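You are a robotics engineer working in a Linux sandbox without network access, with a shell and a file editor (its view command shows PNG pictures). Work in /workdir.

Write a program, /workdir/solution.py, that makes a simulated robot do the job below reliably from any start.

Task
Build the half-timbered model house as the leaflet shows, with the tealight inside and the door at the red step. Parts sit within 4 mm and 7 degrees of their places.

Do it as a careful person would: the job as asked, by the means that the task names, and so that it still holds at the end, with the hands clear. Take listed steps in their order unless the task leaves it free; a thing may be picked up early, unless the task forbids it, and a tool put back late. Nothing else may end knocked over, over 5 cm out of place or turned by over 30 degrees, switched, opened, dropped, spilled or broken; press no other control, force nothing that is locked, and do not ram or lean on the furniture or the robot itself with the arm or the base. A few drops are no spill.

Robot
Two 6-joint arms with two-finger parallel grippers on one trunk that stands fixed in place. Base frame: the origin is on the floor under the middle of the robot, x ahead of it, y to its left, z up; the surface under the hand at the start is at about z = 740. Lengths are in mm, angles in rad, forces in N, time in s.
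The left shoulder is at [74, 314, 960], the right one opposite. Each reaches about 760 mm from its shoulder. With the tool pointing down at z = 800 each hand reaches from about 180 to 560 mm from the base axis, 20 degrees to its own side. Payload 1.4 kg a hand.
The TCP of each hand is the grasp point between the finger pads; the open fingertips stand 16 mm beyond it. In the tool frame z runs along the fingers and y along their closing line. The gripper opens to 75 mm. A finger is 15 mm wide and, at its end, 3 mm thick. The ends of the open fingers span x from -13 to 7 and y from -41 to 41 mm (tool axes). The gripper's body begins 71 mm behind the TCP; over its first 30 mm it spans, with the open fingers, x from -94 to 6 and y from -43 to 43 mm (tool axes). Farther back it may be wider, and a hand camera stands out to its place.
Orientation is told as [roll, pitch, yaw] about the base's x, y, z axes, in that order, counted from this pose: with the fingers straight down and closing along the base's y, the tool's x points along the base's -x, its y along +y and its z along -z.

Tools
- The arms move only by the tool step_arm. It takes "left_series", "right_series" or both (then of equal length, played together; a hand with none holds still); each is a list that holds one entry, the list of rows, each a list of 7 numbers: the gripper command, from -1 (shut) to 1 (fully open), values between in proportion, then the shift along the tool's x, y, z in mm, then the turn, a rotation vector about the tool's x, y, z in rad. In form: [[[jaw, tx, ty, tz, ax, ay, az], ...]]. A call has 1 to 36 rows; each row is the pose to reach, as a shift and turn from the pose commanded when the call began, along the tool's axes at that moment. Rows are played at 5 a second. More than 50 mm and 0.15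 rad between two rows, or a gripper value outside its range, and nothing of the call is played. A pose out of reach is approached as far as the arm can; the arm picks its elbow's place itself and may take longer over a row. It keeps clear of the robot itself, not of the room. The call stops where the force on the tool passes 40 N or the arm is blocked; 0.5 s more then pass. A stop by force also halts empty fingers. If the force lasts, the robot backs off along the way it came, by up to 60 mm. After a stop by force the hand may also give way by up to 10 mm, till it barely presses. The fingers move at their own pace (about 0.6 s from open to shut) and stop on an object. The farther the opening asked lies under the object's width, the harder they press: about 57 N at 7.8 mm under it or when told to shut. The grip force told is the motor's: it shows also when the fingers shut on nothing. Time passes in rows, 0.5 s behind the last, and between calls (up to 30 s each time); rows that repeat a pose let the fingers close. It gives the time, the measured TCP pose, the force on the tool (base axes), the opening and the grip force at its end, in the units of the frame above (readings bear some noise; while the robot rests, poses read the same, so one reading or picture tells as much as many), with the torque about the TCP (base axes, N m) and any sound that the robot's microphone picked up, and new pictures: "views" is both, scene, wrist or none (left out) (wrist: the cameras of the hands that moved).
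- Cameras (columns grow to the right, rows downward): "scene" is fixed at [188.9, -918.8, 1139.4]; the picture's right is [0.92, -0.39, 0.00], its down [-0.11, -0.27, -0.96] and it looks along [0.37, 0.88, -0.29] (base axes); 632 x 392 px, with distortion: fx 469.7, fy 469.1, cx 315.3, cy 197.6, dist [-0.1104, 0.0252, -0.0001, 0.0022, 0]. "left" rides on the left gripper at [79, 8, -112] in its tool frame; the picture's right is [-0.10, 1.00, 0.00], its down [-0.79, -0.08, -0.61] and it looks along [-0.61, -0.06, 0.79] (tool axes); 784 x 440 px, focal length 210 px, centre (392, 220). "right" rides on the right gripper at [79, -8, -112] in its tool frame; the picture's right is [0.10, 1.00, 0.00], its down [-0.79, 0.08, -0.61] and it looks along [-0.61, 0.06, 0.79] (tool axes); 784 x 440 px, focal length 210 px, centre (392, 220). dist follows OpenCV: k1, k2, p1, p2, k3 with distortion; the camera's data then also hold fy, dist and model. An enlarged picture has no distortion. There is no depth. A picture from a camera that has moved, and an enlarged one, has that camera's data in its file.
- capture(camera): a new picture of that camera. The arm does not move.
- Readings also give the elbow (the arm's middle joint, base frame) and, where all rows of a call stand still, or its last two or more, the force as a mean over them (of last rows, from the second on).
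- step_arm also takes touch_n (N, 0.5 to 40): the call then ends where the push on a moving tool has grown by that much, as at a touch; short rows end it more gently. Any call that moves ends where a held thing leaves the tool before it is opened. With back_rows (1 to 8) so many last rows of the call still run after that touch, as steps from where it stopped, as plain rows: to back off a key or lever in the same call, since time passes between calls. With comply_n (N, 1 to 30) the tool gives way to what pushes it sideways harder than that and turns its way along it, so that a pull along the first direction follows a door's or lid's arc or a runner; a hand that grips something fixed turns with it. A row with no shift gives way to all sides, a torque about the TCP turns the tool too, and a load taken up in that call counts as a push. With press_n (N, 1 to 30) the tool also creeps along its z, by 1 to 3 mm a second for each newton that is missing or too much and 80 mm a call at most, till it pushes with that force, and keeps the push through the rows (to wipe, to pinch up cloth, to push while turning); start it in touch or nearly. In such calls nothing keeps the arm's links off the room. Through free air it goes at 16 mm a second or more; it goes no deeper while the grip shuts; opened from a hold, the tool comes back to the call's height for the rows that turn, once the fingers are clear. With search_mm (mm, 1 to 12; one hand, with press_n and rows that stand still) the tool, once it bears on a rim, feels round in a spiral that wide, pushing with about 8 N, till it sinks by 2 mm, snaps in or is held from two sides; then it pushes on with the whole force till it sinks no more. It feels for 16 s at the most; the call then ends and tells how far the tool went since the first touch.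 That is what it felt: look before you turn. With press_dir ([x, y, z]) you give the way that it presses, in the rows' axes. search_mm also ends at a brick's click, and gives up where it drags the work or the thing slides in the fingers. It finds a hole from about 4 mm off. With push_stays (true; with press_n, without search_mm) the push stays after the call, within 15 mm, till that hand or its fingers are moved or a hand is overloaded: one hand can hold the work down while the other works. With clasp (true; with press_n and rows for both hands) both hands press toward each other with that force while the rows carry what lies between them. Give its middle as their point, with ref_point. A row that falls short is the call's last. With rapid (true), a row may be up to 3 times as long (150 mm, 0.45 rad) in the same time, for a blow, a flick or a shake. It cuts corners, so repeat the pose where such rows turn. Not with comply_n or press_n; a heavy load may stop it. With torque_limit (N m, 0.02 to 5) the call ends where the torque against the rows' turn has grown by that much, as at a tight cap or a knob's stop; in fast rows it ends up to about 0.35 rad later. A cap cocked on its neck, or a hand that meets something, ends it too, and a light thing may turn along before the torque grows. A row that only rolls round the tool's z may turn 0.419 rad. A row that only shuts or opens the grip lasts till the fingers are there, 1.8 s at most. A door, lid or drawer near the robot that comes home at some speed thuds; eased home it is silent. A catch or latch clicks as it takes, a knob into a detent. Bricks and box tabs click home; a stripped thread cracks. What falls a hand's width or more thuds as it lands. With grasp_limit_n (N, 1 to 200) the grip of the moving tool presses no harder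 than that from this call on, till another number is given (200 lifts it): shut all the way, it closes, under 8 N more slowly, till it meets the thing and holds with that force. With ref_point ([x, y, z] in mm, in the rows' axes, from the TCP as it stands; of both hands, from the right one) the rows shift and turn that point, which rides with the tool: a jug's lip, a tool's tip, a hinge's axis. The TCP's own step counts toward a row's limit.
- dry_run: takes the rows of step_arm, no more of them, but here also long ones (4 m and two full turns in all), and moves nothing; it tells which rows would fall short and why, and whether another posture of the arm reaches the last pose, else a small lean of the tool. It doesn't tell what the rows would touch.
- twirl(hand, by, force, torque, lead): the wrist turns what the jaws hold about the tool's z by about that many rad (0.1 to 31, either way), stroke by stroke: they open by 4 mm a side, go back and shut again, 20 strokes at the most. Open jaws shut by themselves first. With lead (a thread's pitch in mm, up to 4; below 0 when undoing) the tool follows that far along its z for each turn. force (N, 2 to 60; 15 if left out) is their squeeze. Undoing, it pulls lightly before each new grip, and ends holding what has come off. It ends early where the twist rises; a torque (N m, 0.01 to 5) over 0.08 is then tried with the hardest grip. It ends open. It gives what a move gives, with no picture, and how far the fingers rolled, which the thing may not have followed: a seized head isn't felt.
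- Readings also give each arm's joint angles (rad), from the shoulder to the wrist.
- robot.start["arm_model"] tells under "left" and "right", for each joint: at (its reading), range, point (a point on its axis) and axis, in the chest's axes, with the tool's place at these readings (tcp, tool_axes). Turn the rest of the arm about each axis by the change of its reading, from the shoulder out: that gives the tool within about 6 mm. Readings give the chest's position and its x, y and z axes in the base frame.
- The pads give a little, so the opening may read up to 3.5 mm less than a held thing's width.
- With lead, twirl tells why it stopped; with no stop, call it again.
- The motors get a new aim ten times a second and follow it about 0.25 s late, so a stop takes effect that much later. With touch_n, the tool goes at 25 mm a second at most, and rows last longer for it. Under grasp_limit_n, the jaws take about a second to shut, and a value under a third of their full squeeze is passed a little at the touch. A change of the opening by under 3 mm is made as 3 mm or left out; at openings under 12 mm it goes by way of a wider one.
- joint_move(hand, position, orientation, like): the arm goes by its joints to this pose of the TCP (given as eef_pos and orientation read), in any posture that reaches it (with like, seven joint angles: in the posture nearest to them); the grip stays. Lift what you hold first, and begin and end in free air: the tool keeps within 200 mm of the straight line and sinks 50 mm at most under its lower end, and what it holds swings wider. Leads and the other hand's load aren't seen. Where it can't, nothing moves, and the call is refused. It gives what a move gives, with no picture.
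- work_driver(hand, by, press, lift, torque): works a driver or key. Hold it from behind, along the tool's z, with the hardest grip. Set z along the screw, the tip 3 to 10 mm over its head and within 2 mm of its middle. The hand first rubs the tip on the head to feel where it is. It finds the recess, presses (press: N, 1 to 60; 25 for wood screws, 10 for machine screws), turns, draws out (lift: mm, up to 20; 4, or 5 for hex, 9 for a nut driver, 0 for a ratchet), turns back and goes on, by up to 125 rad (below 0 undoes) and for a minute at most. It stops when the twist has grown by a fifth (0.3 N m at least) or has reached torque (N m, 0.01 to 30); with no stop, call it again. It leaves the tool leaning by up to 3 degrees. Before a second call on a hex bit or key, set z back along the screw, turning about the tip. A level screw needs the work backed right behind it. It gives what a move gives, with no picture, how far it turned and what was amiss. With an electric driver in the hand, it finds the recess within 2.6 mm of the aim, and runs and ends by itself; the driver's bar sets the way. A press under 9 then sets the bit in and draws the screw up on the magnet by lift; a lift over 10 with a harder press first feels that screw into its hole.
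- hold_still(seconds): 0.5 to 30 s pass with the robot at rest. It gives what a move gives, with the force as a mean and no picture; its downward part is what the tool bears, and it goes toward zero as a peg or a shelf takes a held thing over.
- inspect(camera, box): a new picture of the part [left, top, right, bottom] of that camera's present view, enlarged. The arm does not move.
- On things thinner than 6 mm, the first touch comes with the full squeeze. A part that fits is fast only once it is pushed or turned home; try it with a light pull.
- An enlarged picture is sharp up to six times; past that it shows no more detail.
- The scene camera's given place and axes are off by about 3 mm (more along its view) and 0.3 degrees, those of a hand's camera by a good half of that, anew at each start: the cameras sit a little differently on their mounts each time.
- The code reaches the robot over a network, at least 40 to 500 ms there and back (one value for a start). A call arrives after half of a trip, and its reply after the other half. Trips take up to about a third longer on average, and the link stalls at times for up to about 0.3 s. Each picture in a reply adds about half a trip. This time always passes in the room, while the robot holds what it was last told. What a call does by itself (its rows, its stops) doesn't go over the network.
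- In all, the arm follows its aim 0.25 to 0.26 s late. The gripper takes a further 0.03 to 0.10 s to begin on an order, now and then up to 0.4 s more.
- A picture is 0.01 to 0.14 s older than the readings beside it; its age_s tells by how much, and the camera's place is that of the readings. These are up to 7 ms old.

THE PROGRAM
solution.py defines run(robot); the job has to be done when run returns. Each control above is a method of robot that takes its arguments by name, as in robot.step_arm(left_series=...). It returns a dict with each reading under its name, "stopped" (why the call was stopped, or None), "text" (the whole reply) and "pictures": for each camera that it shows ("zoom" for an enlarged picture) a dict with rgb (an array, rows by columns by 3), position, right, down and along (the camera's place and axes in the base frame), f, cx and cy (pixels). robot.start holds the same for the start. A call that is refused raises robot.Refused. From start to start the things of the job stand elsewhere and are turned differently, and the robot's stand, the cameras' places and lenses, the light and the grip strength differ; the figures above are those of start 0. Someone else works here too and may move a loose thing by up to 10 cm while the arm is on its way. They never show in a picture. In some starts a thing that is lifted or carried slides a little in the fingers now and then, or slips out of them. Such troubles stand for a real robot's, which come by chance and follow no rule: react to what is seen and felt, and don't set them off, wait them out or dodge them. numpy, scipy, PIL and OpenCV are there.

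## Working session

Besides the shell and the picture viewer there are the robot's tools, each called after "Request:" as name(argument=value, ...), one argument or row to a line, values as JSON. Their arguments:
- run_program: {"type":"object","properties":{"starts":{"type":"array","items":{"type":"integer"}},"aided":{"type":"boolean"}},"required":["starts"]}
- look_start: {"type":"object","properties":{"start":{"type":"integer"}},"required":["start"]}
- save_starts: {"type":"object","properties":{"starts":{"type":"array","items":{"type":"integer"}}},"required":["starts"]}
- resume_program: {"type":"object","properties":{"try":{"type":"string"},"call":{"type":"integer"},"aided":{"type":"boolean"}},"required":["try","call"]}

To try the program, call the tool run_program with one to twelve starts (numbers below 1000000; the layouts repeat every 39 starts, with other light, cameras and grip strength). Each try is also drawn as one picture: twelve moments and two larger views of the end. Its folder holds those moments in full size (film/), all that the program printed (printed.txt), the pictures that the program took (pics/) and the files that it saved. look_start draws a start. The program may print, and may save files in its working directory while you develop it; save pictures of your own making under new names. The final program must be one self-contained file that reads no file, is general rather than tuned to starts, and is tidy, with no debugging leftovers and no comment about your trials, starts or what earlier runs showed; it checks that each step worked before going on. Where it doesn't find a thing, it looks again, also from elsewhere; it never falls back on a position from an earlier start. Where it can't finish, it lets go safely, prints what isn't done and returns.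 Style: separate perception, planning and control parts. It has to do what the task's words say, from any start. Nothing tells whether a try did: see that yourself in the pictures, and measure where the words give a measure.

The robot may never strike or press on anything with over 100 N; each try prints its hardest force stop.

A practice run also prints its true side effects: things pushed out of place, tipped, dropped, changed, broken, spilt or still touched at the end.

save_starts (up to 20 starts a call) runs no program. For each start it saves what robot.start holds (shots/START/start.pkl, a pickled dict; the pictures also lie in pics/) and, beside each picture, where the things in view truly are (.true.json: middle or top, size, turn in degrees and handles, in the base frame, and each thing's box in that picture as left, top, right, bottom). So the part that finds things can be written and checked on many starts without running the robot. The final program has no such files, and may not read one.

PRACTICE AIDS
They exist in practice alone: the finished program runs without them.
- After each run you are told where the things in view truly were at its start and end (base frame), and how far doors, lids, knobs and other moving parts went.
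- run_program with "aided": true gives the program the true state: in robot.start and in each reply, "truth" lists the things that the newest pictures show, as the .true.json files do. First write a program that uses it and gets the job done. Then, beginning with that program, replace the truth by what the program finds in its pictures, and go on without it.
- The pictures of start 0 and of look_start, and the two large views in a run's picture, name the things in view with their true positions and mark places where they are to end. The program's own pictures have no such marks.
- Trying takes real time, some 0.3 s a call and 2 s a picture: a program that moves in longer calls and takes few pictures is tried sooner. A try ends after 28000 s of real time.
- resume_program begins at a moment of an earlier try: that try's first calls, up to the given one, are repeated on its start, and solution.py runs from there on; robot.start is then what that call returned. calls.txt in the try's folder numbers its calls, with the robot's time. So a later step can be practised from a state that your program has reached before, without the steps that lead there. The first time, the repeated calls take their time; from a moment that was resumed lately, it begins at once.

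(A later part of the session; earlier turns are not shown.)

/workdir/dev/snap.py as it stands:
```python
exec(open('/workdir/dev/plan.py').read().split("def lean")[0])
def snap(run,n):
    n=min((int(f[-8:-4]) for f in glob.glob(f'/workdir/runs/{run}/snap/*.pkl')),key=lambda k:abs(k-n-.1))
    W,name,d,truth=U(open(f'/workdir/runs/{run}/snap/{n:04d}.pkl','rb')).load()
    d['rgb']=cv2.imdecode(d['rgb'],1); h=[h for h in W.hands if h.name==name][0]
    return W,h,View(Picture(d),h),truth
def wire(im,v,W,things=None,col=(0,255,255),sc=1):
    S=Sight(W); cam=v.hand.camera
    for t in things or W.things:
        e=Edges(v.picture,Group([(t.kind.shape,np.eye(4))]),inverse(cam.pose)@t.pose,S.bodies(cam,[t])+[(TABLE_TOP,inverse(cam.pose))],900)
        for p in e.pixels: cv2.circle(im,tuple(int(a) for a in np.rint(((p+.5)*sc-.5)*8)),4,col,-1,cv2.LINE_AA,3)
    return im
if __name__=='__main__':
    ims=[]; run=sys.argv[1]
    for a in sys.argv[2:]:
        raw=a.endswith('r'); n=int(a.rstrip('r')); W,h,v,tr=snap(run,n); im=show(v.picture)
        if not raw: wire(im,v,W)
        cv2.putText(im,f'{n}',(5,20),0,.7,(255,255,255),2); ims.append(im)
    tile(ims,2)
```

View /workdir/v/m.png

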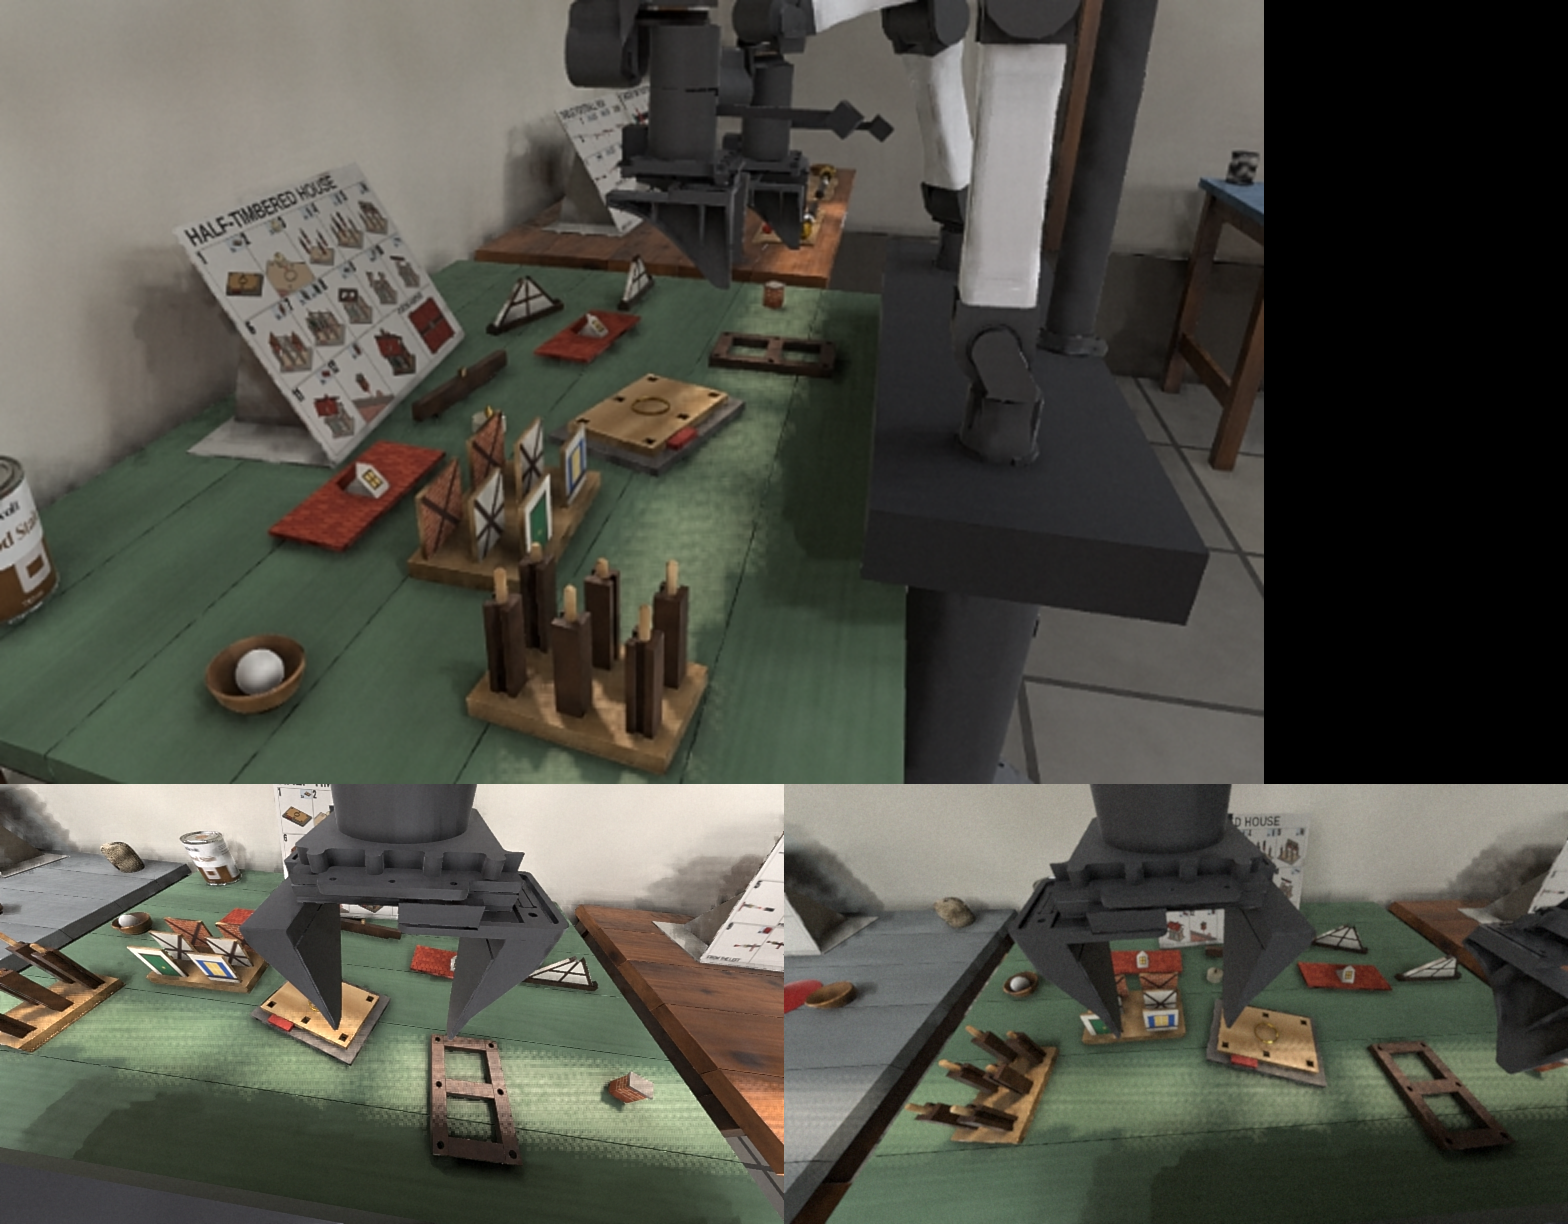

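```bash
cd /workdir && wc -l src/*.py && cat src/35_search.py && cat dev/surv.py
```

```text
    17 src/00_head.py
   268 src/10_geometry.py
   252 src/20_parts.py
    99 src/25_arm.py
   207 src/30_vision.py
   151 src/35_search.py
   220 src/40_world.py
   185 src/45_sight.py
    70 src/47_ground.py
   164 src/50_room.py
   429 src/55_plan.py
   274 src/56_shove.py
   124 src/57_site.py
   174 src/60_control.py
    71 src/65_crew.py
   198 src/68_lookout.py
   221 src/70_skills.py
   118 src/80_job.py
  3242 total
# ======================================================================
# Perception: finding things on the table by their colours
# ======================================================================

# Redness, blueness and brightness (logarithms, against the table's), and how far each may stray.
TINTS = {
    TABLE: ((0.00, 0.00, -0.10), (0.06, 0.07, 0.80)),
    WOOD: ((0.37, -0.11, 0.24), (0.06, 0.06, 0.50)),
    STONE: ((0.20, 0.14, -0.11), (0.045, 0.05, 0.35)),
    RED: ((0.90, -0.01, -0.17), (0.11, 0.08, 0.40)),
    BRASS: ((0.42, -0.52, -0.10), (0.10, 0.25, 0.50)),
    DARK: ((0.35, -0.05, -1.00), (0.14, 0.16, 0.50)),
    TIMBER: ((0.37, 0.04, -0.53), (0.08, 0.07, 0.40)),
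    PLASTER: ((0.19, 0.13, 0.55), (0.045, 0.06, 0.40)),
    BRICK: ((0.58, -0.04, -0.07), (0.11, 0.07, 0.45)),
    GREEN: ((-0.36, -0.10, -0.25), (0.12, 0.07, 0.45)),
    BLUE: ((-0.24, 0.70, 0.00), (0.14, 0.16, 0.45)),
    YELLOW: ((0.30, -0.28, 0.48), (0.07, 0.15, 0.45)),
    WAX: ((0.20, 0.07, 0.38), (0.045, 0.04, 0.50)),
}
HIDDEN_MATCH = np.uint8(80)  # what a point counts for where it can't be seen


def tints_of(logs):
    return np.stack([logs[..., 0] - logs[..., 1], logs[..., 2] - logs[..., 1], (logs[..., 0] + logs[..., 1] + logs[..., 2]) / 3], -1)


def table_tint(picture):
    """The tint of the green table top, which takes out a camera's colour cast."""
    tints = tints_of(picture.logs[::4, ::4]).reshape(-1, 3)
    greenness = -tints[:, 0] - tints[:, 1]
    tint = np.median(tints[greenness >= np.percentile(greenness, 70)], 0)
    for _ in range(4):
        tint = np.median(tints[np.linalg.norm(tints[:, :2] - tint[:2], axis=1) < 0.12], 0)
    return tint


def silhouette(picture, bodies, grow=0):
    """The pixels that shapes cover, which are posed in the camera's frame."""
    mask = np.zeros(picture.size[::-1], np.uint8)
    for shape, place in bodies:
        for solid in shape.solids:
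            corners = apply(place, solid.corners)
            if corners[:, 2].min() > 5:
                pixels = np.clip(picture.project(corners), -5000, 5000)
                cv2.fillConvexPoly(mask, cv2.convexHull(np.rint(pixels).astype(np.int32)), 1)
    return cv2.dilate(mask, np.ones((2 * grow + 1,) * 2, np.uint8)) > 0


class Template:
    """Coloured points on a group that rests on a floor, and bare floor around it."""

    def __init__(self, group, rest, period, count=150):
        rng = np.random.default_rng(0)
        skin = group.skin
        points, normals = apply(rest, skin[:, :3]), skin[:, 3:6] @ rest[:3, :3].T
        odds = skin[:, 7] * (normals[:, 2] > -0.3) * np.where(normals[:, 2] > 0.5, 1.0, 0.6)
        for shape, place in group.posed(rest):
            odds *= shape.depths(apply(inverse(place), points + 0.3 * normals)).min(1) > 0
        colours = skin[:, 6].astype(int)
        odds /= np.sqrt(np.bincount(colours, odds)[colours] + 1e-9)
        chosen = np.searchsorted(np.cumsum(odds), (np.arange(count) + 0.5) / count * odds.sum())
        rim = cv2.convexHull(apply(rest, group.corners)[:, :2].astype(np.float32))[:, 0]
        sides = np.roll(rim, -1, 0) - rim
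        lengths = np.linalg.norm(sides, axis=1)
        side = np.searchsorted(np.cumsum(lengths), (np.arange(count // 4) + 0.5) / (count // 4) * lengths.sum())
        outward = unit(np.c_[sides[side, 1], -sides[side, 0]])
        around = rim[side] + rng.random((len(side), 1)) * sides[side] + 7 * outward
        self.rest, self.period, self.count, self.floor = rest, period, count, apply(rest, group.corners)[:, 2].min()
        points = np.vstack([points[chosen], np.c_[around, np.full(len(side), self.floor)]])
        self.points = np.float32(np.c_[points, np.ones(len(points))])
        self.normals = np.float32(np.vstack([normals[chosen], np.c_[outward, np.full(len(side), 0.3)]]))
        self.colours = np.int32(np.r_[colours[chosen], np.full(len(side), TABLE)])


class ColourView:
    """How well each pixel of a picture matches each colour of the kit, in 255ths."""

    def __init__(self, picture, tint):
        self.picture, self.camera, self.covered, self.clear, self.marks = picture, None, None, None, None
        tints = cv2.split(tints_of(picture.logs) - tint.astype(np.float32))
        self.match = np.zeros((len(COLOURS),) + tints[0].shape, np.uint8)
        for colour, (means, strays) in TINTS.items():
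            miss = sum(np.square((tint - mean) / stray) for tint, mean, stray in zip(tints, means, strays))
            self.match[colour] = 255 * np.exp(-0.25 * miss)
        self.bare = cv2.morphologyEx(self.match[TABLE], cv2.MORPH_CLOSE, np.ones((3, 3), np.uint8)) > 60

    def aim(self, camera, covered, boards):
        """Takes the camera's pose, the pixels that are explained already, and those of boards that a part may lie on."""
        self.camera, self.covered = camera, covered
        self.clear = self.bare | boards & (np.maximum(self.match[WOOD], self.match[STONE]) > 90)
        self.match[TABLE] = 255 * self.clear
        marks = np.where(covered, HIDDEN_MATCH, self.match)
        marks[WOOD, boards] = HIDDEN_MATCH  # wood before wood tells nothing
        self.marks = np.pad(marks, ((0, 0), (1, 1), (1, 1)), constant_values=HIDDEN_MATCH)

    def scores(self, template, tries):
        """How well the template matches at each x, y and yaw."""
        cos, sin = np.cos(tries[:, 2]), np.sin(tries[:, 2])
        places = np.zeros((len(tries), 3, 4))
        places[:, 0, 0], places[:, 0, 1], places[:, 1, 0], places[:, 1, 1], places[:, 2, 2] = cos, -sin, sin, cos, 1
        places[:, :, 3] = np.c_[tries[:, :2], np.zeros(len(tries))] - self.camera[:3, 3]
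        sight = np.einsum("nij,ni->nj", places[:, :, :3], unit(places[:, :, 3] + (0, 0, TABLE_Z)))
        weights = np.sqrt(np.maximum(np.float32(-sight) @ template.normals.T, 0))
        (cx, cy), f = self.picture.centre + 1.5, self.picture.f
        lens = np.float32(np.array([[f, 0, cx], [0, f, cy], [0, 0, 1]]) @ self.camera[:3, :3].T @ places)
        u, v, depth = (lens[:, k] @ template.points.T for k in range(3))
        depth = np.maximum(depth, 1)
        _, height, width = self.marks.shape
        spots = np.clip(v / depth, 0, height - 1).astype(np.int32) * width + np.clip(u / depth, 0, width - 1).astype(np.int32)
        match = self.marks.ravel()[spots + template.colours * (height * width)] * weights
        on, around = (match[:, part].sum(1) / (255 * weights[:, part].sum(1) + 1e-6)
                      for part in (slice(template.count), slice(template.count, None)))
        return on * (0.3 + 0.7 * around)

    def seeds(self, template, rng):
        """Random poses that each lay one point of the template on a pixel of its colour."""
        bare = np.float32(self.clear[::2, ::2])
        amid_table = np.minimum(2 * cv2.blur(bare, (31, 31)), 1) ** 2 * (1 - bare)
        tries = []
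        for colour in np.unique(template.colours[:template.count]):
            odds = np.cumsum(np.float32(self.match[colour, ::2, ::2]) ** 2 * amid_table * ~self.covered[::2, ::2], dtype=float)
            points = np.repeat(template.points[template.colours == colour], 40, 0)
            spots = np.minimum(np.searchsorted(odds, rng.random(len(points)) * odds[-1]), len(odds) - 1)
            rays = self.picture.rays(2.0 * np.c_[spots % bare.shape[1], spots // bare.shape[1]]) @ self.camera[:3, :3].T
            reach = (points[:, 2] - self.camera[2, 3]) / np.minimum(rays[:, 2], -0.05)
            hits = self.camera[:2, 3] + rays[:, :2] * reach[:, None]
            yaws = rng.random(len(points)) * 2 * np.pi
            arms = (points[:, 0] + 1j * points[:, 1]) * np.exp(1j * yaws)
            tries.append(np.c_[hits[:, 0] - arms.real, hits[:, 1] - arms.imag, yaws])
        return np.vstack(tries)

    def search(self, template, allowed):
        """The best matching poses, among the positions that the function allows."""
        rng = np.random.default_rng(0)
        tries = self.seeds(template, rng)
        size = np.linalg.norm(template.points[:, :2], axis=1).max()
        for keep, step in ((24, 0.14), (14, 0.08), (10, 0.05), (8, 0.025), (6, 0.0)):
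            tries = tries[allowed(np.c_[tries[:, :2], np.full(len(tries), template.floor)])]
            if not len(tries):
                return []
            scores, best = self.scores(template, tries), []
            while len(best) < keep and scores.max() > 0:
                top = scores.argmax()
                best.append(np.r_[tries[top], scores[top]])
                turned = np.abs(wrap(tries[:, 2] - tries[top, 2], template.period))
                scores[np.hypot(*(tries[:, :2] - tries[top, :2]).T) + size * turned < 0.5 * size] = 0
            best = np.array(best).reshape(-1, 4)
            jitter = rng.normal(size=(50 * len(best), 3)) * step * np.array([size, size, 1.5])
            tries = np.vstack([best[:, :3], np.repeat(best[:, :3], 50, 0) + jitter])
        return [(score, flat_pose(x, y, 0, yaw) @ template.rest) for x, y, yaw, score in best]
exec(open('/workdir/dev/new.py').read())
def load(s,run='010'):
    L=pickle.load(open(f'/workdir/runs/{run}_start{s}/log.pkl','rb'))
    W=World(); H={n:W.add_hand(n) for n in('left','right')}; V=[]
    for l in L:
        if l['kind']!='pic' or l['tag']!='zoom': continue
        h=H[l['side']]; T=pose(l['p'],l['R']); W.take_readings(h,joints_for(T,h.side),l['w'])
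        v=View(Picture(l['pic']),h); V.append(v)
        if h.camera is None: h.camera=W.add_camera(h,inverse(T)@v.picture.told,spread([2]*3,[.2*DEG]*3))
    return W,V
def survey(W,V,verbose=False):
    S=Sight(W); out=[]
    for kind in (PLINTH,PANEL_RACK,POST_RACK,FRAME,ROOF,ROOF,GABLE,GABLE,RIDGE,CHIMNEY,TEALIGHT):
        t=W.add_thing(kind,None,pose((0,0,-5000)),ON_TABLE)
        for k,pl in RACKED.get(kind,[]): W.add_thing(k,t,pl,spread([.3]*3,[1*DEG]*3))
        t0=time.time(); ok=S.find(V,t); out.append((t,ok,time.time()-t0))
    return S,out
if __name__=='__main__':
  ims=[]; stats=[]
  for s in map(int,sys.argv[1:]):
    W,V=load(s); S,out=survey(W,V); txt=''
    for t,ok,dt in out:
        best=0
        for v in V:
            with S.through(v): f=S.fit(v,t) if ok else None
            if f and f.quality>best and f.count>40: best=f.quality
        p=t.pose; txt+=f' {t.kind.name[:6]} {p[0,3]:.0f},{p[1,3]:.0f},{yaw_of(p)/DEG:.0f} q{best:.2f}|' if ok else f' **{t.kind.name} MISSING|'
    print(s,txt,f'{sum(o[2] for o in out):.1f}s')
    row=[]
    for v in V:
        im=show(v.picture)
        with S.through(v) as cam:
            for t,ok,dt in out:
                if ok: draw(im,Edges(v.picture,W.group(t),inverse(cam.pose)@t.pose,S.bodies(cam,[t]+W.riders(t))))
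            px=np.random.default_rng(0).integers(0,[784,440],(40000,2))
            cs=[cast_scene(S.bodies(cam),v.picture.rays(px+d))[1] for d in((0,0),(1.5,0),(-1.5,0),(0,1.5),(0,-1.5))]
            k=(np.array(cs)==cs[0]).all(0)&(cs[0]>HAND)
            stats.append(np.c_[cs[0][k],tints_of(v.picture.logs[px[k,1],px[k,0]])-v.hand.tint])
        row.append(im[::-1,::-1])
    ims+=[row[2],row[3],row[0],row[1]]
  tile(ims[:8],2); A=np.vstack(stats)
  for c,n in enumerate(COLOURS):
    a=A[A[:,0]==c,1:]
    if len(a): print(n,len(a),np.median(a,0),(np.percentile(a,90,0)-np.percentile(a,10,0))/2.56)
```

```bash
cd /workdir && cat src/45_sight.py && cat src/68_lookout.py
```

```text
# ======================================================================
# Perception: keeping the world up to date from the hands' cameras
# ======================================================================

WORK_AREA = np.array([[110.0, -700.0], [950.0, 800.0]])
NO_FIT, POOR_FIT, GOOD_FIT, SURE_FIT = 0.33, 0.4, 0.5, 0.62
GOOD_MATCH = 0.3


def in_work_area(points):
    return ((points[:, :2] > WORK_AREA[0]) & (points[:, :2] < WORK_AREA[1])).all(-1)


class View:
    """A picture from a hand's camera, with the readings that belong to it."""

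    def __init__(self, picture, hand):
        self.picture, self.hand = picture, hand
        self.readings = hand.read_joints, hand.opening
        if hand.tint is None:
            hand.tint = table_tint(self.picture)

    def colours(self):
        return ColourView(self.picture, self.hand.tint)


class Sight:
    def __init__(self, world):
        self.world = world

    @contextlib.contextmanager
    def through(self, view):
        """Puts the hand where it was for this view, and gives its camera."""
        now = view.hand.read_joints, view.hand.opening
        self.world.take_readings(view.hand, *view.readings)
        yield view.hand.camera
        self.world.take_readings(view.hand, *now)

    def bodies(self, camera, without=()):
        """The robot and the known things, posed in a camera's frame."""
        back = inverse(camera.pose)
        out = [(thing.kind.shape, back @ thing.pose) for thing in self.world.things if thing not in without]
        for hand in self.world.hands:
            out += [(shape, back @ hand.pose @ place) for shape, place in hand_bodies(hand.opening, FINGER_SHADES)
                    if shape is not CAMERA_MOUNT or camera is not hand.camera]
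            out += [(LINK_BALL, back @ pose(centre)) for centre in link_balls(chain(hand.joints, hand.side)[0])[:-2]]
        return out + [(STAND, back)]

    def fit(self, view, thing, covariance=None):
        """Fits a thing, with all that stands on it, to a view."""
        camera = view.hand.camera
        if covariance is None:
            covariance = 1.5 * self.world.doubt(thing, camera) + spread([0.4] * 3, [0.3 * DEG] * 3)
        others = self.bodies(camera, [thing] + self.world.riders(thing)) + [(TABLE_TOP, inverse(camera.pose))]
        return fit_edges(view.picture, self.world.group(thing), inverse(camera.pose) @ thing.pose, covariance, others)

    def follow(self, view, thing, leeway=None, least=GOOD_FIT, margin=0.07):
        """Measures a thing near where it is believed to be, or within some leeway.

        Tells whether it is there; None if too little of it shows.
        """
        with self.through(view) as camera:
            fit = self.fit(view, thing)
            fewest = 90 if least >= SURE_FIT else 30
            if fit.count < fewest:
                return None
            if leeway is not None:
                wide = self.fit(view, thing, self.world.doubt(thing, camera) + leeway + spread([0.4] * 3, [0.3 * DEG] * 3))
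                if wide.count >= fewest and wide.quality > max(fit.quality + margin, least):
                    self.world.loosen(thing, leeway)
                    fit = wide
            if fit.quality < least:
                return False
            self.world.absorb_fit(thing, camera, fit)
        return True

    def is_gone(self, views, thing):
        """Whether much of a thing should show in the views, and doesn't."""
        fits = []
        for view in views:
            with self.through(view):
                fits.append(self.fit(view, thing))
            if fits[-1].count >= 90 and fits[-1].quality > NO_FIT:
                return False
        return max(fit.count for fit in fits) >= 150

    def candidates(self, view, thing, templates, allowed, boards):
        with self.through(view) as camera:
            known = self.bodies(camera, [thing] + self.world.riders(thing) + boards)
            floors = [(board.kind.shape, inverse(camera.pose) @ board.pose) for board in boards]
            view.colours.aim(camera.pose, silhouette(view.picture, known, 2), silhouette(view.picture, floors, 2))
            return [(score, place, view) for template in templates
                    for score, place in view.colours.search(template, allowed)]

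    def try_candidate(self, view, thing, place):
        """Fits a thing near a pose that its colours suggest; also gives the match of its colours there."""
        with self.through(view) as camera:
            self.world.reset(thing, None, place, lying_doubt(thing.kind, place))
            covariance = self.world.doubt(thing, camera)
            middle = thing.kind.shape.middle
            ray = unit(middle - apply(inverse(place), camera.pose[:3, 3]))
            across = (np.eye(3) - np.outer(ray, ray)) @ np.c_[np.eye(3), -skew(middle)]
            told = np.vstack([across / 4.0, np.r_[0, 0, 0, place[2, :3]] * thing.kind.shape.radius / 5.0])
            return self.fit(view, thing, np.linalg.inv(np.linalg.inv(covariance) + told.T @ told))

    def has_room(self, view, thing, fit):
        """Whether a thing can be where a fit puts it, without reaching into others."""
        with self.through(view) as camera:
            others = [Body(each.kind.hull, each.pose) for each in self.world.things
                      if each.known and thing not in (each, each.support) and each.support not in self.world.hands]
            return clearance([(thing.kind.hull, np.eye(4))], (camera.pose @ fit.place)[None], others, -5) >= -5

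    def find(self, views, thing, allowed=in_work_area, boards=()):
        """Searches the views for a thing on the table, and tells whether it was found.

        With boards, it may also have fallen over, against something or onto one of them.
        """
        kind, before = thing.kind, (thing.support, thing.place)
        floors = {TABLE_Z} | {TABLE_Z + BOARD_TOPS[board.kind] for board in boards}
        templates = [Template(self.world.group(thing), kind.lying(turn, floor), 2 * np.pi / (len(kind.turns) if turn[2, 2] > 0.99 else 1))
                     for turn in [np.eye(3), *([*kind.falls, *kind.leanings] if boards else ())] for floor in sorted(floors)]
        found = [each for view in views for each in self.candidates(view, thing, templates, allowed, list(boards))]
        found.sort(key=lambda each: -each[0])
        best = (0.0,)
        for score, place, view in found[:10 + len(templates)]:
            if score < GOOD_MATCH * (0.85 if boards else 1) or score + 0.7 < best[0]:
                break
            for turn in (0, np.pi)[:1 + (kind in LOPSIDED)]:
                turned = place @ pose(rotation=rot_z(turn))
                fit = self.try_candidate(view, thing, turned)
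                good = fit.quality > GOOD_FIT if place[2, 2] > 0.99 else fit.quality > SURE_FIT and fit.count > 60
                if good and score + fit.quality > best[0] and self.has_room(view, thing, fit):
                    best = score + fit.quality, turned, view, fit
        if len(best) == 1:
            self.world.reset(thing, *before, ON_TABLE)
            return False
        _, place, view, fit = best
        with self.through(view) as camera:
            self.world.reset(thing, None, place, lying_doubt(kind, place))
            self.world.absorb_fit(thing, camera, fit)
        for other in views:
            if other is not view:
                self.follow(other, thing, least=GOOD_FIT + 0.1)
        return True

    def pick_turn(self, views, thing, turns):
        """Turns a thing about its own z to where it explains the most edges."""
        place, merits = thing.place, np.zeros(len(turns))
        for (number, turn), view in itertools.product(enumerate(turns), views):
            thing.place = place @ pose(rotation=rot_z(turn))
            with self.through(view):
                edges = self.fit(view, thing, spread([0.8] * 3, [1 * DEG] * 3)).edges
            merits[number] += 0 if edges is None else edges.pitch * (edges.found - 0.3).sum() / view.picture.f
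        self.world.reset(thing, thing.support, place @ pose(rotation=rot_z(turns[merits.argmax()])), spread([1.5] * 3, [2 * DEG] * 3))


class Camera:
    """Takes enlarged pictures with a hand's camera."""

    def __init__(self, arm):
        self.arm, self.robot, self.world, self.hand = arm, arm.robot, arm.world, arm.hand
        self.full = Picture(self.robot.start["pictures"][self.hand.name])
        self.mount = inverse(forward(self.hand.read_joints, self.hand.side)) @ self.full.told
        self.hand.camera = self.world.add_camera(self.hand, self.mount, spread([2] * 3, [0.2 * DEG] * 3))

    def view(self, box):
        self.arm.come_to_rest()
        picture = Picture(self.robot.inspect(camera=self.hand.name, box=[int(edge) for edge in box])["pictures"]["zoom"])
        self.world.take_readings(self.hand, joints_for(picture.told @ inverse(self.mount), self.hand.side), self.hand.opening)
        return View(picture, self.hand)

    def wide_view(self):
        width, height = self.full.size
        return self.view(np.array([0.194, 0, 0.806, 0.614]) * (width, height, width, height))

    def view_of(self, points, margin=12.0):
        """A view that just holds some points, with a margin in mm."""
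        local = apply(inverse(self.hand.camera.pose), points)
        local[:, 2] = np.maximum(local[:, 2], 30)
        pixels, rims = self.full.project(local), self.full.f * margin / local[:, 2:]
        low, high = np.maximum((pixels - rims).min(0), 0), np.minimum((pixels + rims).max(0), self.full.size)
        half = self.full.size / 2 * np.clip(((high - low) / self.full.size).max(), 1 / 6, 1)
        middle = np.clip((low + high) / 2, half, self.full.size - half)
        return self.view(np.r_[middle - half, middle + half])
# ======================================================================
# Perception at work: finding the kit, and checking each step
# ======================================================================

SURVEY_POSES = [(-3 * DEG, 270, 1015), (25 * DEG, 370, 1105)]  # lean, reach and height of the tools
LOOK_SPOTS = [(x, y, TABLE_Z) for x in (620, 350) for y in (-400, -50, 100, 450)]
LOOSE_KINDS = (PLINTH, PANEL_RACK, POST_RACK, FRAME, ROOF, ROOF, GABLE, GABLE, RIDGE, CHIMNEY, TEALIGHT)
UNSEEN = pose((0, 0, -5000))
IN_RACK = spread(0.4, 0.4, 0.2, 1 * DEG, 1 * DEG, 2 * DEG)
SEATED = spread(0.6, 0.6, 0.2, 0.5 * DEG, 0.5 * DEG, 1.5 * DEG)
ASTRAY = spread([3] * 3, [5 * DEG] * 3)
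SEARCH_RADIUS = 160.0


def sliding(thing, shift, turn, rise=0.0):
    """The doubt that comes of sliding over the table, in the thing's axes."""
    axes = adjoint(pose(rotation=thing.pose[:3, :3].T))
    return axes @ spread(shift, shift, rise, rise / 170, rise / 170, turn) @ axes.T


def between_pads(thing, shift, turn, across=0.0, tilt=0.0):
    """The doubt that comes of sliding between the fingers, in the thing's axes."""
    axes = adjoint(inverse(thing.place) @ pose((0, 0, PAD)))
    return axes @ spread(shift, across, shift, tilt, turn, tilt) @ axes.T


def corners_of(thing):
    return apply(thing.pose, thing.kind.hull.corners)


def base_of(thing):
    """The thing that stands on the table, with this one on it."""
    return thing if thing.support is None else base_of(thing.support)


def offset_between(kind, place, other):
    """How far the middle of a thing lies from where it would at another pose, and how far it is turned."""
    middle = pose(kind.shape.middle)
    distance, angle = min((gap(place @ middle, other @ turn @ middle) for turn in kind.turns), key=lambda each: each[1])
    if kind.shape.round_about_z:
        angle = np.arccos(min(1.0, place[:3, 2] @ other[:3, 2]))
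    return distance, angle


class Lookout:
    def __init__(self, crew):
        self.crew, self.world, self.cameras, self.sight = crew, crew.world, crew.cameras, Sight(crew.world)
        for kind in LOOSE_KINDS:
            thing = self.world.add_thing(kind, None, UNSEEN, ON_TABLE)
            for racked, place in RACKED.get(kind, ()):
                self.world.add_thing(racked, thing, place, IN_RACK)

    def survey(self):
        """Finds the kit on the table; looks from more places for what doesn't show at first."""
        planner, views = self.crew.planner, []
        for lean, reach, height in SURVEY_POSES:
            for hand, arm in self.crew.arms.items():
                tool = pose(arm_base(hand.side) * [1, 1, 0] + (reach, 0, height), rot_y(-lean) @ FINGERS_DOWN)
                with contextlib.suppress(Trouble):
                    arm.travel([hand.joints, joints_for(tool, hand.side)])
                views.append(self.cameras[hand].wide_view())
                planner.waiting[hand] = hand.joints
        missing = [thing for thing in self.world.things if thing.support is None and not self.sight.find(views, thing)]
        planner.ground = Ground(self.sight, views)
        for spot in LOOK_SPOTS:
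            if missing and (view := self.view_from_elsewhere(np.array(spot))):
                missing = [thing for thing in missing if not self.sight.find([view], thing)]
                planner.ground.add(self.sight, [view])

    def view_from_elsewhere(self, spot, distance=380.0, radius=SEARCH_RADIUS):
        """A view of the table round a spot, from a new place each time; None if no hand gets there."""
        for hand in sorted(self.world.hands, key=lambda hand: hand.side * spot[1] + self.crew.rng.normal(0, 80)):
            last = unit(hand.camera.pose[:3, 3] - spot)
            joints = viewpoint(self.crew.planner.room(hand), self.crew.cover(hand), spot, distance, 55 * DEG, self.crew.rng,
                               lambda q, cameras: 12 * np.maximum(unit(cameras - spot) @ last - 0.8, 0))
            with contextlib.suppress(Trouble):
                if joints is not None:
                    self.crew.make_way_for(hand)
                    self.crew.go_to(hand, joints)
                    return self.view_round(hand, spot, radius)
        return None

    def view_round(self, hand, spot, radius=SEARCH_RADIUS):
        return self.cameras[hand].view_of(np.c_[circle(radius, *spot[:2], 8), np.full(8, TABLE_Z + 30)], 0)

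    def looks(self, spot):
        """Views round a spot, if there is one, and then of the whole table; each with the distance to search within."""
        if spot is not None:
            yield [self.view_round(hand, spot) for hand in self.world.hands], SEARCH_RADIUS
        for each, radius in [(spot, SEARCH_RADIUS)] * 3 * (spot is not None) + [(np.array(each), np.inf) for each in LOOK_SPOTS]:
            if view := self.view_from_elsewhere(each):
                yield [view], radius

    def search(self, thing):
        """Looks for a thing in the seats that it may have dropped into, near where it was, and then everywhere."""
        spot = np.r_[apply(thing.pose, thing.kind.shape.middle)[:2], TABLE_Z] if thing.known else None
        boards = [each for each in self.world.things if each.kind in BOARD_TOPS and each.known and thing.kind.holds]
        floors = Room(None, np.full(MAP_SIZE, TABLE_Z), self.crew.planner.standing([thing] + self.world.riders(thing))).heights
        thing.seat = None
        if thing.kind.holds:
            self.world.reset(thing, None, UNSEEN, ON_TABLE)
        for views, radius in self.looks(spot):
            for goal in thing.haunts:
                if self.shows_at(views, thing, goal, SURE_FIT):
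                    return self.accept(thing, goal)
                self.world.reset(thing, None, UNSEEN, ON_TABLE)

            def allowed(points):
                near = spot is None or np.linalg.norm(points[:, :2] - spot[:2], axis=1) < radius
                return near & in_work_area(points) & (look_up(floors, points) > points[:, 2] - 5)

            if self.sight.find(views, thing, allowed, boards) and self.look_closer(thing):
                return self.crew.planner.ground.add(self.sight, views)
            if thing.kind.holds:
                self.world.reset(thing, None, UNSEEN, ON_TABLE)
        self.world.reset(thing, None, UNSEEN, ON_TABLE)

    def look_closer(self, thing):
        """Measures a part that seems to have fallen from near by, from two sides; tells whether it is there."""
        if stands_on_table(thing.kind, thing.pose) and not thing.kind.slender:
            return True
        views = []
        for _ in range(2):
            view = self.view_from_elsewhere(apply(thing.pose, thing.kind.shape.middle), 240, 80)
            there = view and self.sight.follow(view, thing, spread([4] * 3, [6 * DEG] * 3))
            if there is False:
                return False
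            views += [view] * bool(there)
        if views and thing.kind in (CORNER_POST, WALL_POST):
            self.sight.pick_turn(views, thing, np.arange(4 // len(thing.kind.turns)) * np.pi / 2)
        return bool(views)

    def locate(self, hand, thing, leeway=(10, 7 * DEG)):
        """Measures a thing that a hand works on; tells whether it is there, or None if it is hidden."""
        base = base_of(thing)
        view = self.cameras[hand].view_of(np.vstack([corners_of(thing), corners_of(base)]), 10 + leeway[0])
        there = self.sight.follow(view, base, sliding(base, *leeway))
        if there and base is not thing:
            self.sight.follow(view, thing, least=POOR_FIT)
        return there

    def sight_work(self, hand, thing, goal, close):
        """Measures a held part against the place where it goes, with both cameras."""
        support, corners = goal.support, thing.kind.hull.corners
        foot = corners[corners[:, 2] < 20]
        points = np.vstack([apply(thing.pose, foot if close else corners), apply(goal.pose @ pose((0, 0, goal.depth)), foot)])
        views = [self.cameras[hand].view_of(points if close or support is None else np.vstack([points, corners_of(support)]),
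                                            35 if close else 10)]
        if support is not None and self.sight.follow(views[0], support, sliding(support, 8, 5 * DEG)) is False and not close:
            raise Missing(support)
        found = self.sight_part(views[0], thing, goal)
        if goal.final:
            view = self.cameras[self.crew.other(hand)].view_of(np.vstack([points, corners_of(support)]), 10)
            if self.sight.follow(view, support):
                views.append(view)
                found = self.sight_part(view, thing, goal) or found
        if found is False and support is not None:
            raise Trouble(f"the {thing.kind.name} doesn't show in the hand")
        if goal.final and not close:
            self.review(views)

    def sight_part(self, view, thing, goal):
        """Measures a held part, which may have slid in the fingers, and the parts that it is to rest on."""
        for carrier in self.world.carriers(thing.kind) if goal.final else ():
            self.sight.follow(view, carrier)
        return (self.sight.follow(view, thing, between_pads(thing, 4, 8 * DEG))
                or self.sight.follow(view, thing, between_pads(thing, 9, 22 * DEG)))

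    def review(self, views):
        """Looks whether the parts that were built in are still there."""
        for thing in self.world.things:
            if thing.built and self.sight.is_gone(views, thing):
                thing.haunts = [thing.seat]
                raise Missing(thing)

    def shows_at(self, views, thing, goal, least=GOOD_FIT):
        """Takes a part to stand at a goal, and tells whether the views show it there or close by."""
        support = goal.support
        self.world.reset(thing, support, inverse(support.pose) @ self.world.seat_pose(thing.kind, goal), SEATED)
        return any([self.sight.follow(view, support, sliding(support, 8, 5 * DEG)) is not False
                    and self.sight.follow(view, thing, ASTRAY, least, 0.1) for view in views])

    @staticmethod
    def accept(thing, goal):
        distance, angle = offset_between(thing.kind, thing.pose, goal.pose)
        if distance > 3.5 or angle > 6 * DEG:
            raise Trouble(f"the {thing.kind.name} stands {distance:.1f} mm and {angle / DEG:.0f} degrees off")
        thing.seat = goal if goal.final else None

    def confirm(self, hand, thing, goal):
        """Looks whether a part that was let go stands at its goal."""
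        points = np.vstack([corners_of(thing), corners_of(goal.support)])
        views = [self.cameras[each].view_of(points) for each in [hand, self.crew.other(hand)][:1 + goal.final]]
        if not self.shows_at(views, thing, goal):
            raise Missing(thing)
        self.accept(thing, goal)
        if goal.final:
            self.review(views)
```

```bash
cd /workdir && cat dev/state.py && ls runs/017_start38 runs/017_start38/snap | head -60 && grep -E "SHOVE|TAKE|SET|PRINT|SEARCH|FOUND|STOPPED|DONE" runs/017_start38/trace.txt | cut -c1-150 | uniq -f2 | head -30; cat dev/plan.py
```

```text
exec(open('/workdir/dev/snap.py').read().split("if __name__")[0])
def state(d,n=None):
    """planner as it was before the step at call n (None: the last)"""
    fs=sorted(glob.glob(f'/workdir/{d}/state/*.pkl')); f=fs[-1] if n is None else f'/workdir/{d}/state/{n:04d}.pkl'
    W,_,waiting,arms,cams=U(open(f,'rb')).load(); G=next(g for x in fs[::-1] if x<=f and (g:=U(open(x,'rb')).load()[1])); G.outlooks=[]
    PL=Planner(W); PL.ground=G; PL.waiting=waiting; return W,PL
def fp(p): return '(%.0f,%.0f,%.0f y%.0f)'%(*p[:3,3],yaw_of(p)/DEG)
def why(PL,t,goals):
    for tk in PL.takings(t):
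        ok=np.flatnonzero(np.isfinite(tk.costs)); good=[k for k in ok[:80] if np.isfinite(tk.check(k).cost)]
        print(t.kind.name,fp(t.pose),tk.room.hand.name,'rough',len(ok),'approach',sum(np.isfinite(x.approach.cost) for x in tk.checked.values()),'good',[(int(k),round(tk.costs[k],1)) for k in good][:8])
        for g in goals:
            S=Settings(tk.room,t.kind,g); ok=np.argwhere(np.isfinite(S.costs))[:80]; good=[(int(k),round(S.costs[u,k],1)) for u,k in ok if np.isfinite(S.check(u,k).cost)]
            print('   set',fp(g.pose),'rough',len(ok),'entry',sum(np.isfinite(x.entry.cost) for x in S.checked.values()),good[:8])
def goals_of(W,kind): return [Goal(W.things[0],pl,kind.depth,True) for st in LEAFLET for k,pl in st if k is kind]
runs/017_start38:
calls.pkl
calls.txt
film
film.png
pics
printed.txt
snap
solution.py
state
trace.txt
world.pkl

runs/017_start38/snap:
0003.pkl
0006.pkl
0008.pkl
0010.pkl
0012.pkl
0014.pkl
0017.pkl
0019.pkl
0022.pkl
0024.pkl
0027.pkl
0029.pkl
0033.pkl
0035.pkl
0047.pkl
0050.pkl
0052.pkl
0063.pkl
0065.pkl
0067.pkl
0078.pkl
0081.pkl
0083.pkl
0088.pkl
0089.pkl
0091.pkl
0092.pkl
0094.pkl
0095.pkl
0097.pkl
0098.pkl
0100.pkl
0101.pkl
0103.pkl
0104.pkl
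0106.pkl
0107.pkl
0109.pkl
0110.pkl
0112.pkl
0113.pkl
0115.pkl
0116.pkl
0118.pkl
0119.pkl
0121.pkl
  52.7 c29  SHOVE plinth left (421,107,740 y-108) -> (371,122,740 y-129) lean 0 
  89.4 c47  SHOVED (379,115,740 y-121) off [9 -7] 8
  89.4 c47  SHOVE plinth left (379,115,740 y-121) -> (334,141,740 y-142) lean 0 
 119.2 c63  SHOVED (342,132,740 y-137) off [8 -9] 6
 119.2 c63  SHOVE plinth left (342,132,740 y-137) -> (379,95,740 y-158) lean 0 
 146.4 c78  SHOVED (378,104,740 y-155) off [-1 10] 3
 146.4 c78  TAKE tealight left (597,172,740 y-16) cost 0.2 lean 20 slack 0 grip [0.0 0.0 16.0] cpu 28
 167.3 c86  SET tealight (379,104,764 y-35) cost 1.5 lean 19 
 238.5 c127 PRINT Setback: the tealight doesn't go into its place.
 238.5 c127 SET tealight (488,-19,740 y-16) cost 0.1 lean 20 REST
 251.7 c134 DONE tealight [0.8 0.3 0.0][0.0 0.0 0.2]
 251.7 c134 TAKE tealight right (489,-19,740 y-15) cost 0.1 lean 0 slack 0 grip [0.0 0.0 16.0] cpu 42
 271.5 c142 SET tealight (378,103,764 y-5) cost 1.1 lean 0 
 300.6 c161 DONE tealight [-0.4 -0.7 0.0][-0.1 0.0 0.0]
 300.6 c161 TAKE corner post left (350,586,757 y-96) cost 0.1 lean 0 slack 0 grip [0.0 0.0 60.0] cpu 48
 320.7 c169 SET corner post (426,175,764 y-155) cost 0.2 lean 0 
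 357.2 c190 DONE corner post [-0.2 -0.0 -0.0][0.5 -0.2 -0.0]
 357.2 c190 TAKE corner post left (296,591,757 y-6) cost 0.1 lean 0 slack 0 grip [0.0 0.0 60.0] cpu 54
 373.4 c197 SET corner post (290,111,764 y-65) cost 0.2 lean 0 
 399.1 c212 DONE corner post [-0.2 -0.5 -0.2][-0.1 -0.2 0.0]
 399.1 c212 TAKE corner post left (398,580,757 y-6) cost 0.1 lean 0 slack 0 grip [0.0 0.0 60.0] cpu 58
 416.4 c220 SET corner post (327,29,764 y25) cost 0.2 lean 0 
 447.6 c238 DONE corner post [-0.2 -0.1 -0.1][-0.0 0.1 0.1]
 447.6 c238 TAKE corner post left (290,540,757 y-96) cost 0.2 lean 10 slack 0 grip [0.0 0.0 60.0] cpu 63
 463.2 c245 SET corner post (464,92,764 y115) cost 0.2 lean 10 
 541.9 c287 PRINT Setback: the corner post doesn't go into its place.
 541.9 c287 SET corner post (464,92,764 y115) cost 0.2 lean 10 
 566.8 c303 DONE corner post [0.1 -0.1 -0.0][0.3 0.1 -0.0]
 566.8 c303 TAKE wall post left (341,533,757 y-6) cost 0.2 lean 0 slack 0 grip [0.0 0.0 60.0] cpu 82
 582.2 c310 SET wall post (358,143,764 y25) cost 0.2 lean 1 
exec(open('/workdir/dev/surv.py').read().split("if __name__")[0])
KINDS={k.name:k for k in globals().values() if isinstance(k,Kind)}
class P(pickle.Pickler):
    def persistent_id(s,o): return o.name if isinstance(o,Kind) else '#'+o.__name__ if isinstance(o,type) and o.__module__==Kind.__module__ else None
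class U(pickle.Unpickler):
    def persistent_load(s,n): return globals()[n[1:]] if n[0]=='#' else KINDS[n]
def world(s):
    f=f'/workdir/cache/w{s}.pkl'
    if not os.path.exists(f):
        W,V=load(s); S,out=survey(W,V); G=Ground(S,V); G.outlooks=None; P(open(f,'wb')).dump((W,G))
    W,G=U(open(f,"rb")).load()
    for t in W.things: t.__dict__.pop("built",0); t.seat=None; t.futile=set(); t.haunts=[]; t.fumbles=0
    return W,G
def lean(T): return np.arccos(-T[2,2])/DEG
def dry(s,verbose=True):
    W,G=world(s); PL=Planner(W); PL.ground=G; plinth=W.things[0]; t0=time.time()
    for h in W.hands: PL.waiting[h]=np.array([-.8,0,1.4,1.4,1.57,0])
    f=lambda p:'(%d,%d,%d)'%(p[0,3],p[1,3],yaw_of(p)/DEG); p0=plinth.pose; rng=np.random.default_rng(s); acts=''
    def shove(sh):
        tw=pose_twist(sh.path[-1]); sh.thing.place=sh.thing.pose@twist_pose(tw*np.r_[1+rng.normal(size=2)*.1,0,0,0,1+rng.normal()*.15])
        if verbose: print('  shove',sh.thing.kind.name,sh.hand.name,f(sh.thing.pose),'lean %.0f'%lean(sh.tools[0]))
    for _ in range(14):
        mv,site=plan_site(PL,plinth)
        if verbose: print('site',f(site),f'{time.time()-t0:.1f}')
        if mv is None: break
        if isinstance(mv,Shove): shove(mv); acts+=mv.hand.name[0]
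        else: mv.thing.place=mv.setting.goal.place; acts+='['+mv.thing.kind.name[:2]+']'
    txt=f'{s}: {f(p0)}->{f(plinth.pose)} {acts} {time.time()-t0:.0f}s |'
    for h in W.hands:
        q=waiting_joints(PL.room(h),plinth.pose,rng); PL.waiting[h]=q; W.take_readings(h,q,75)
        if verbose: print(q,h.pose[:3,3],h.camera.pose[:3,3])
    bad=0
    for step in LEAFLET:
        for kind in dict.fromkeys(k for k,_ in step):
            goals=[Goal(plinth,pl,kind.depth,True) for k,pl in step if k is kind]
            for tries in range(3*len(goals)+12):
                things=[t for t in W.things if t.kind is kind and not t.built]
                if not things or not goals: break
                t1=time.time(); tr=plan_move(PL,things,goals); thing=tr and tr.thing
                if isinstance(tr,Shove): shove(tr); txt+=f" {thing.kind.name[:2]}-s"; continue
                if isinstance(tr,Raking):
                    pu=Pusher(tr.taking.hand,CORNER_POST,inverse(tr.taking.grip)); txt+=' rake(%.0f,%.0fs)'%(np.arcsin(tr.taking.grip[2,0])/DEG,time.time()-t1)
                    for _ in range(8):
                        if not (sh:=plan_fetch(PL,thing,pu)): break
                        shove(sh); txt+='r'
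                    continue
                if tr is None or tries==3*len([k for k,_ in step if k is kind])+11:
                    if verbose:
                        P(open(f'/tmp/fail{s}.pkl','wb')).dump((W,G,[PL.waiting[h] for h in W.hands],W.things.index(things[0]),goals[0].place))
                        for t in things:
                            for tk in PL.takings(t):
                                ok=np.flatnonzero(np.isfinite(tk.costs)); good=[k for k in ok[:80] if np.isfinite(tk.check(k).cost)]
                                print('  FAIL',kind.name,f(t.pose),tk.room.hand.name,'rough',len(ok),'approach',sum(np.isfinite(x.approach.cost) for x in tk.checked.values()),'good',[(int(k),round(tk.costs[k],1)) for k in good][:6],end=' ')
                                for g in goals:
                                    S=Settings(tk.room,kind,g); ok=np.argwhere(np.isfinite(S.costs))[:80]; good=[int(k) for u,k in ok if np.isfinite(S.check(u,k).cost)]
                                    print('set',len(ok),sum(np.isfinite(x.entry.cost) for x in S.checked.values()),good[:8],end=' ')
                                print()
                    txt+=f' **{kind.name} {[f(t.pose) for t in things]}**'; bad+=1
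                    for t,g in zip(things,goals): t.support,t.place,t.seat=plinth,g.place,g
                    break
                tk,st=tr.taking,tr.setting; h=tk.hand; o=[x for x in W.hands if x is not h][0]; W.take_readings(o,PL.waiting[o],75)
                a=joints_for(shifted(thing.pose@tk.station,tk.approach.corners[-1]),h.side)
                r1,d1=PL.room(h).route(h.joints,a,cover_of(hand_bodies(tk.approach.opening)),rng)
                b=joints_for(shifted(thing.pose@tk.station,tk.lift.corners[-1]),h.side); c=joints_for(shifted(st.goal.pose@tk.grip,st.entry.corners[-1]),h.side)
                r2,d2=PL.room(h,[thing]).route(b,c,cover_of(hand_bodies(tk.width)+[(thing.kind.hull,inverse(tk.grip))]),rng)
                slack=gap(tk.grip,tk.station)[1]/DEG
                if verbose: print(f'{thing.kind.name:14s}{h.name:6s}{f(thing.pose):18s}-> {f(st.goal.pose):18s} cost {tk.cost:.1f}+{st.cost:.1f} lean {lean(thing.pose@tk.station):.0f}/{lean(st.goal.pose@tk.grip):.0f} slack {slack:.0f} routes {len(r1)},{len(r2)} dip {d1:.0f},{d2:.0f} {time.time()-t1:.1f}s', '' if st.goal.final else 'REST')
                txt+=f" {thing.kind.name[:2]}{'' if st.goal.final else '>'}{h.name[0].upper()}{tr.cost:.0f}"+(f'~{slack:.0f}' if slack>1 else '')+(f'!{max(d1,d2):.0f}' if max(d1,d2)>3 else '')
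                thing.support,thing.place=st.goal.support,st.goal.place
                W.take_readings(h,joints_for(shifted(st.goal.pose@tk.grip,st.retreat.corners[-1]),h.side),75)
                if st.goal.final: thing.seat=st.goal; goals=[g for g in goals if gap(g.place,st.goal.place)[0]>1]
    print(txt,f'{time.time()-t0:.0f}s',flush=True)
if __name__=='__main__':
    for s in sys.argv[1:]: s=="-" or dry(int(s),len(sys.argv)==2)
```

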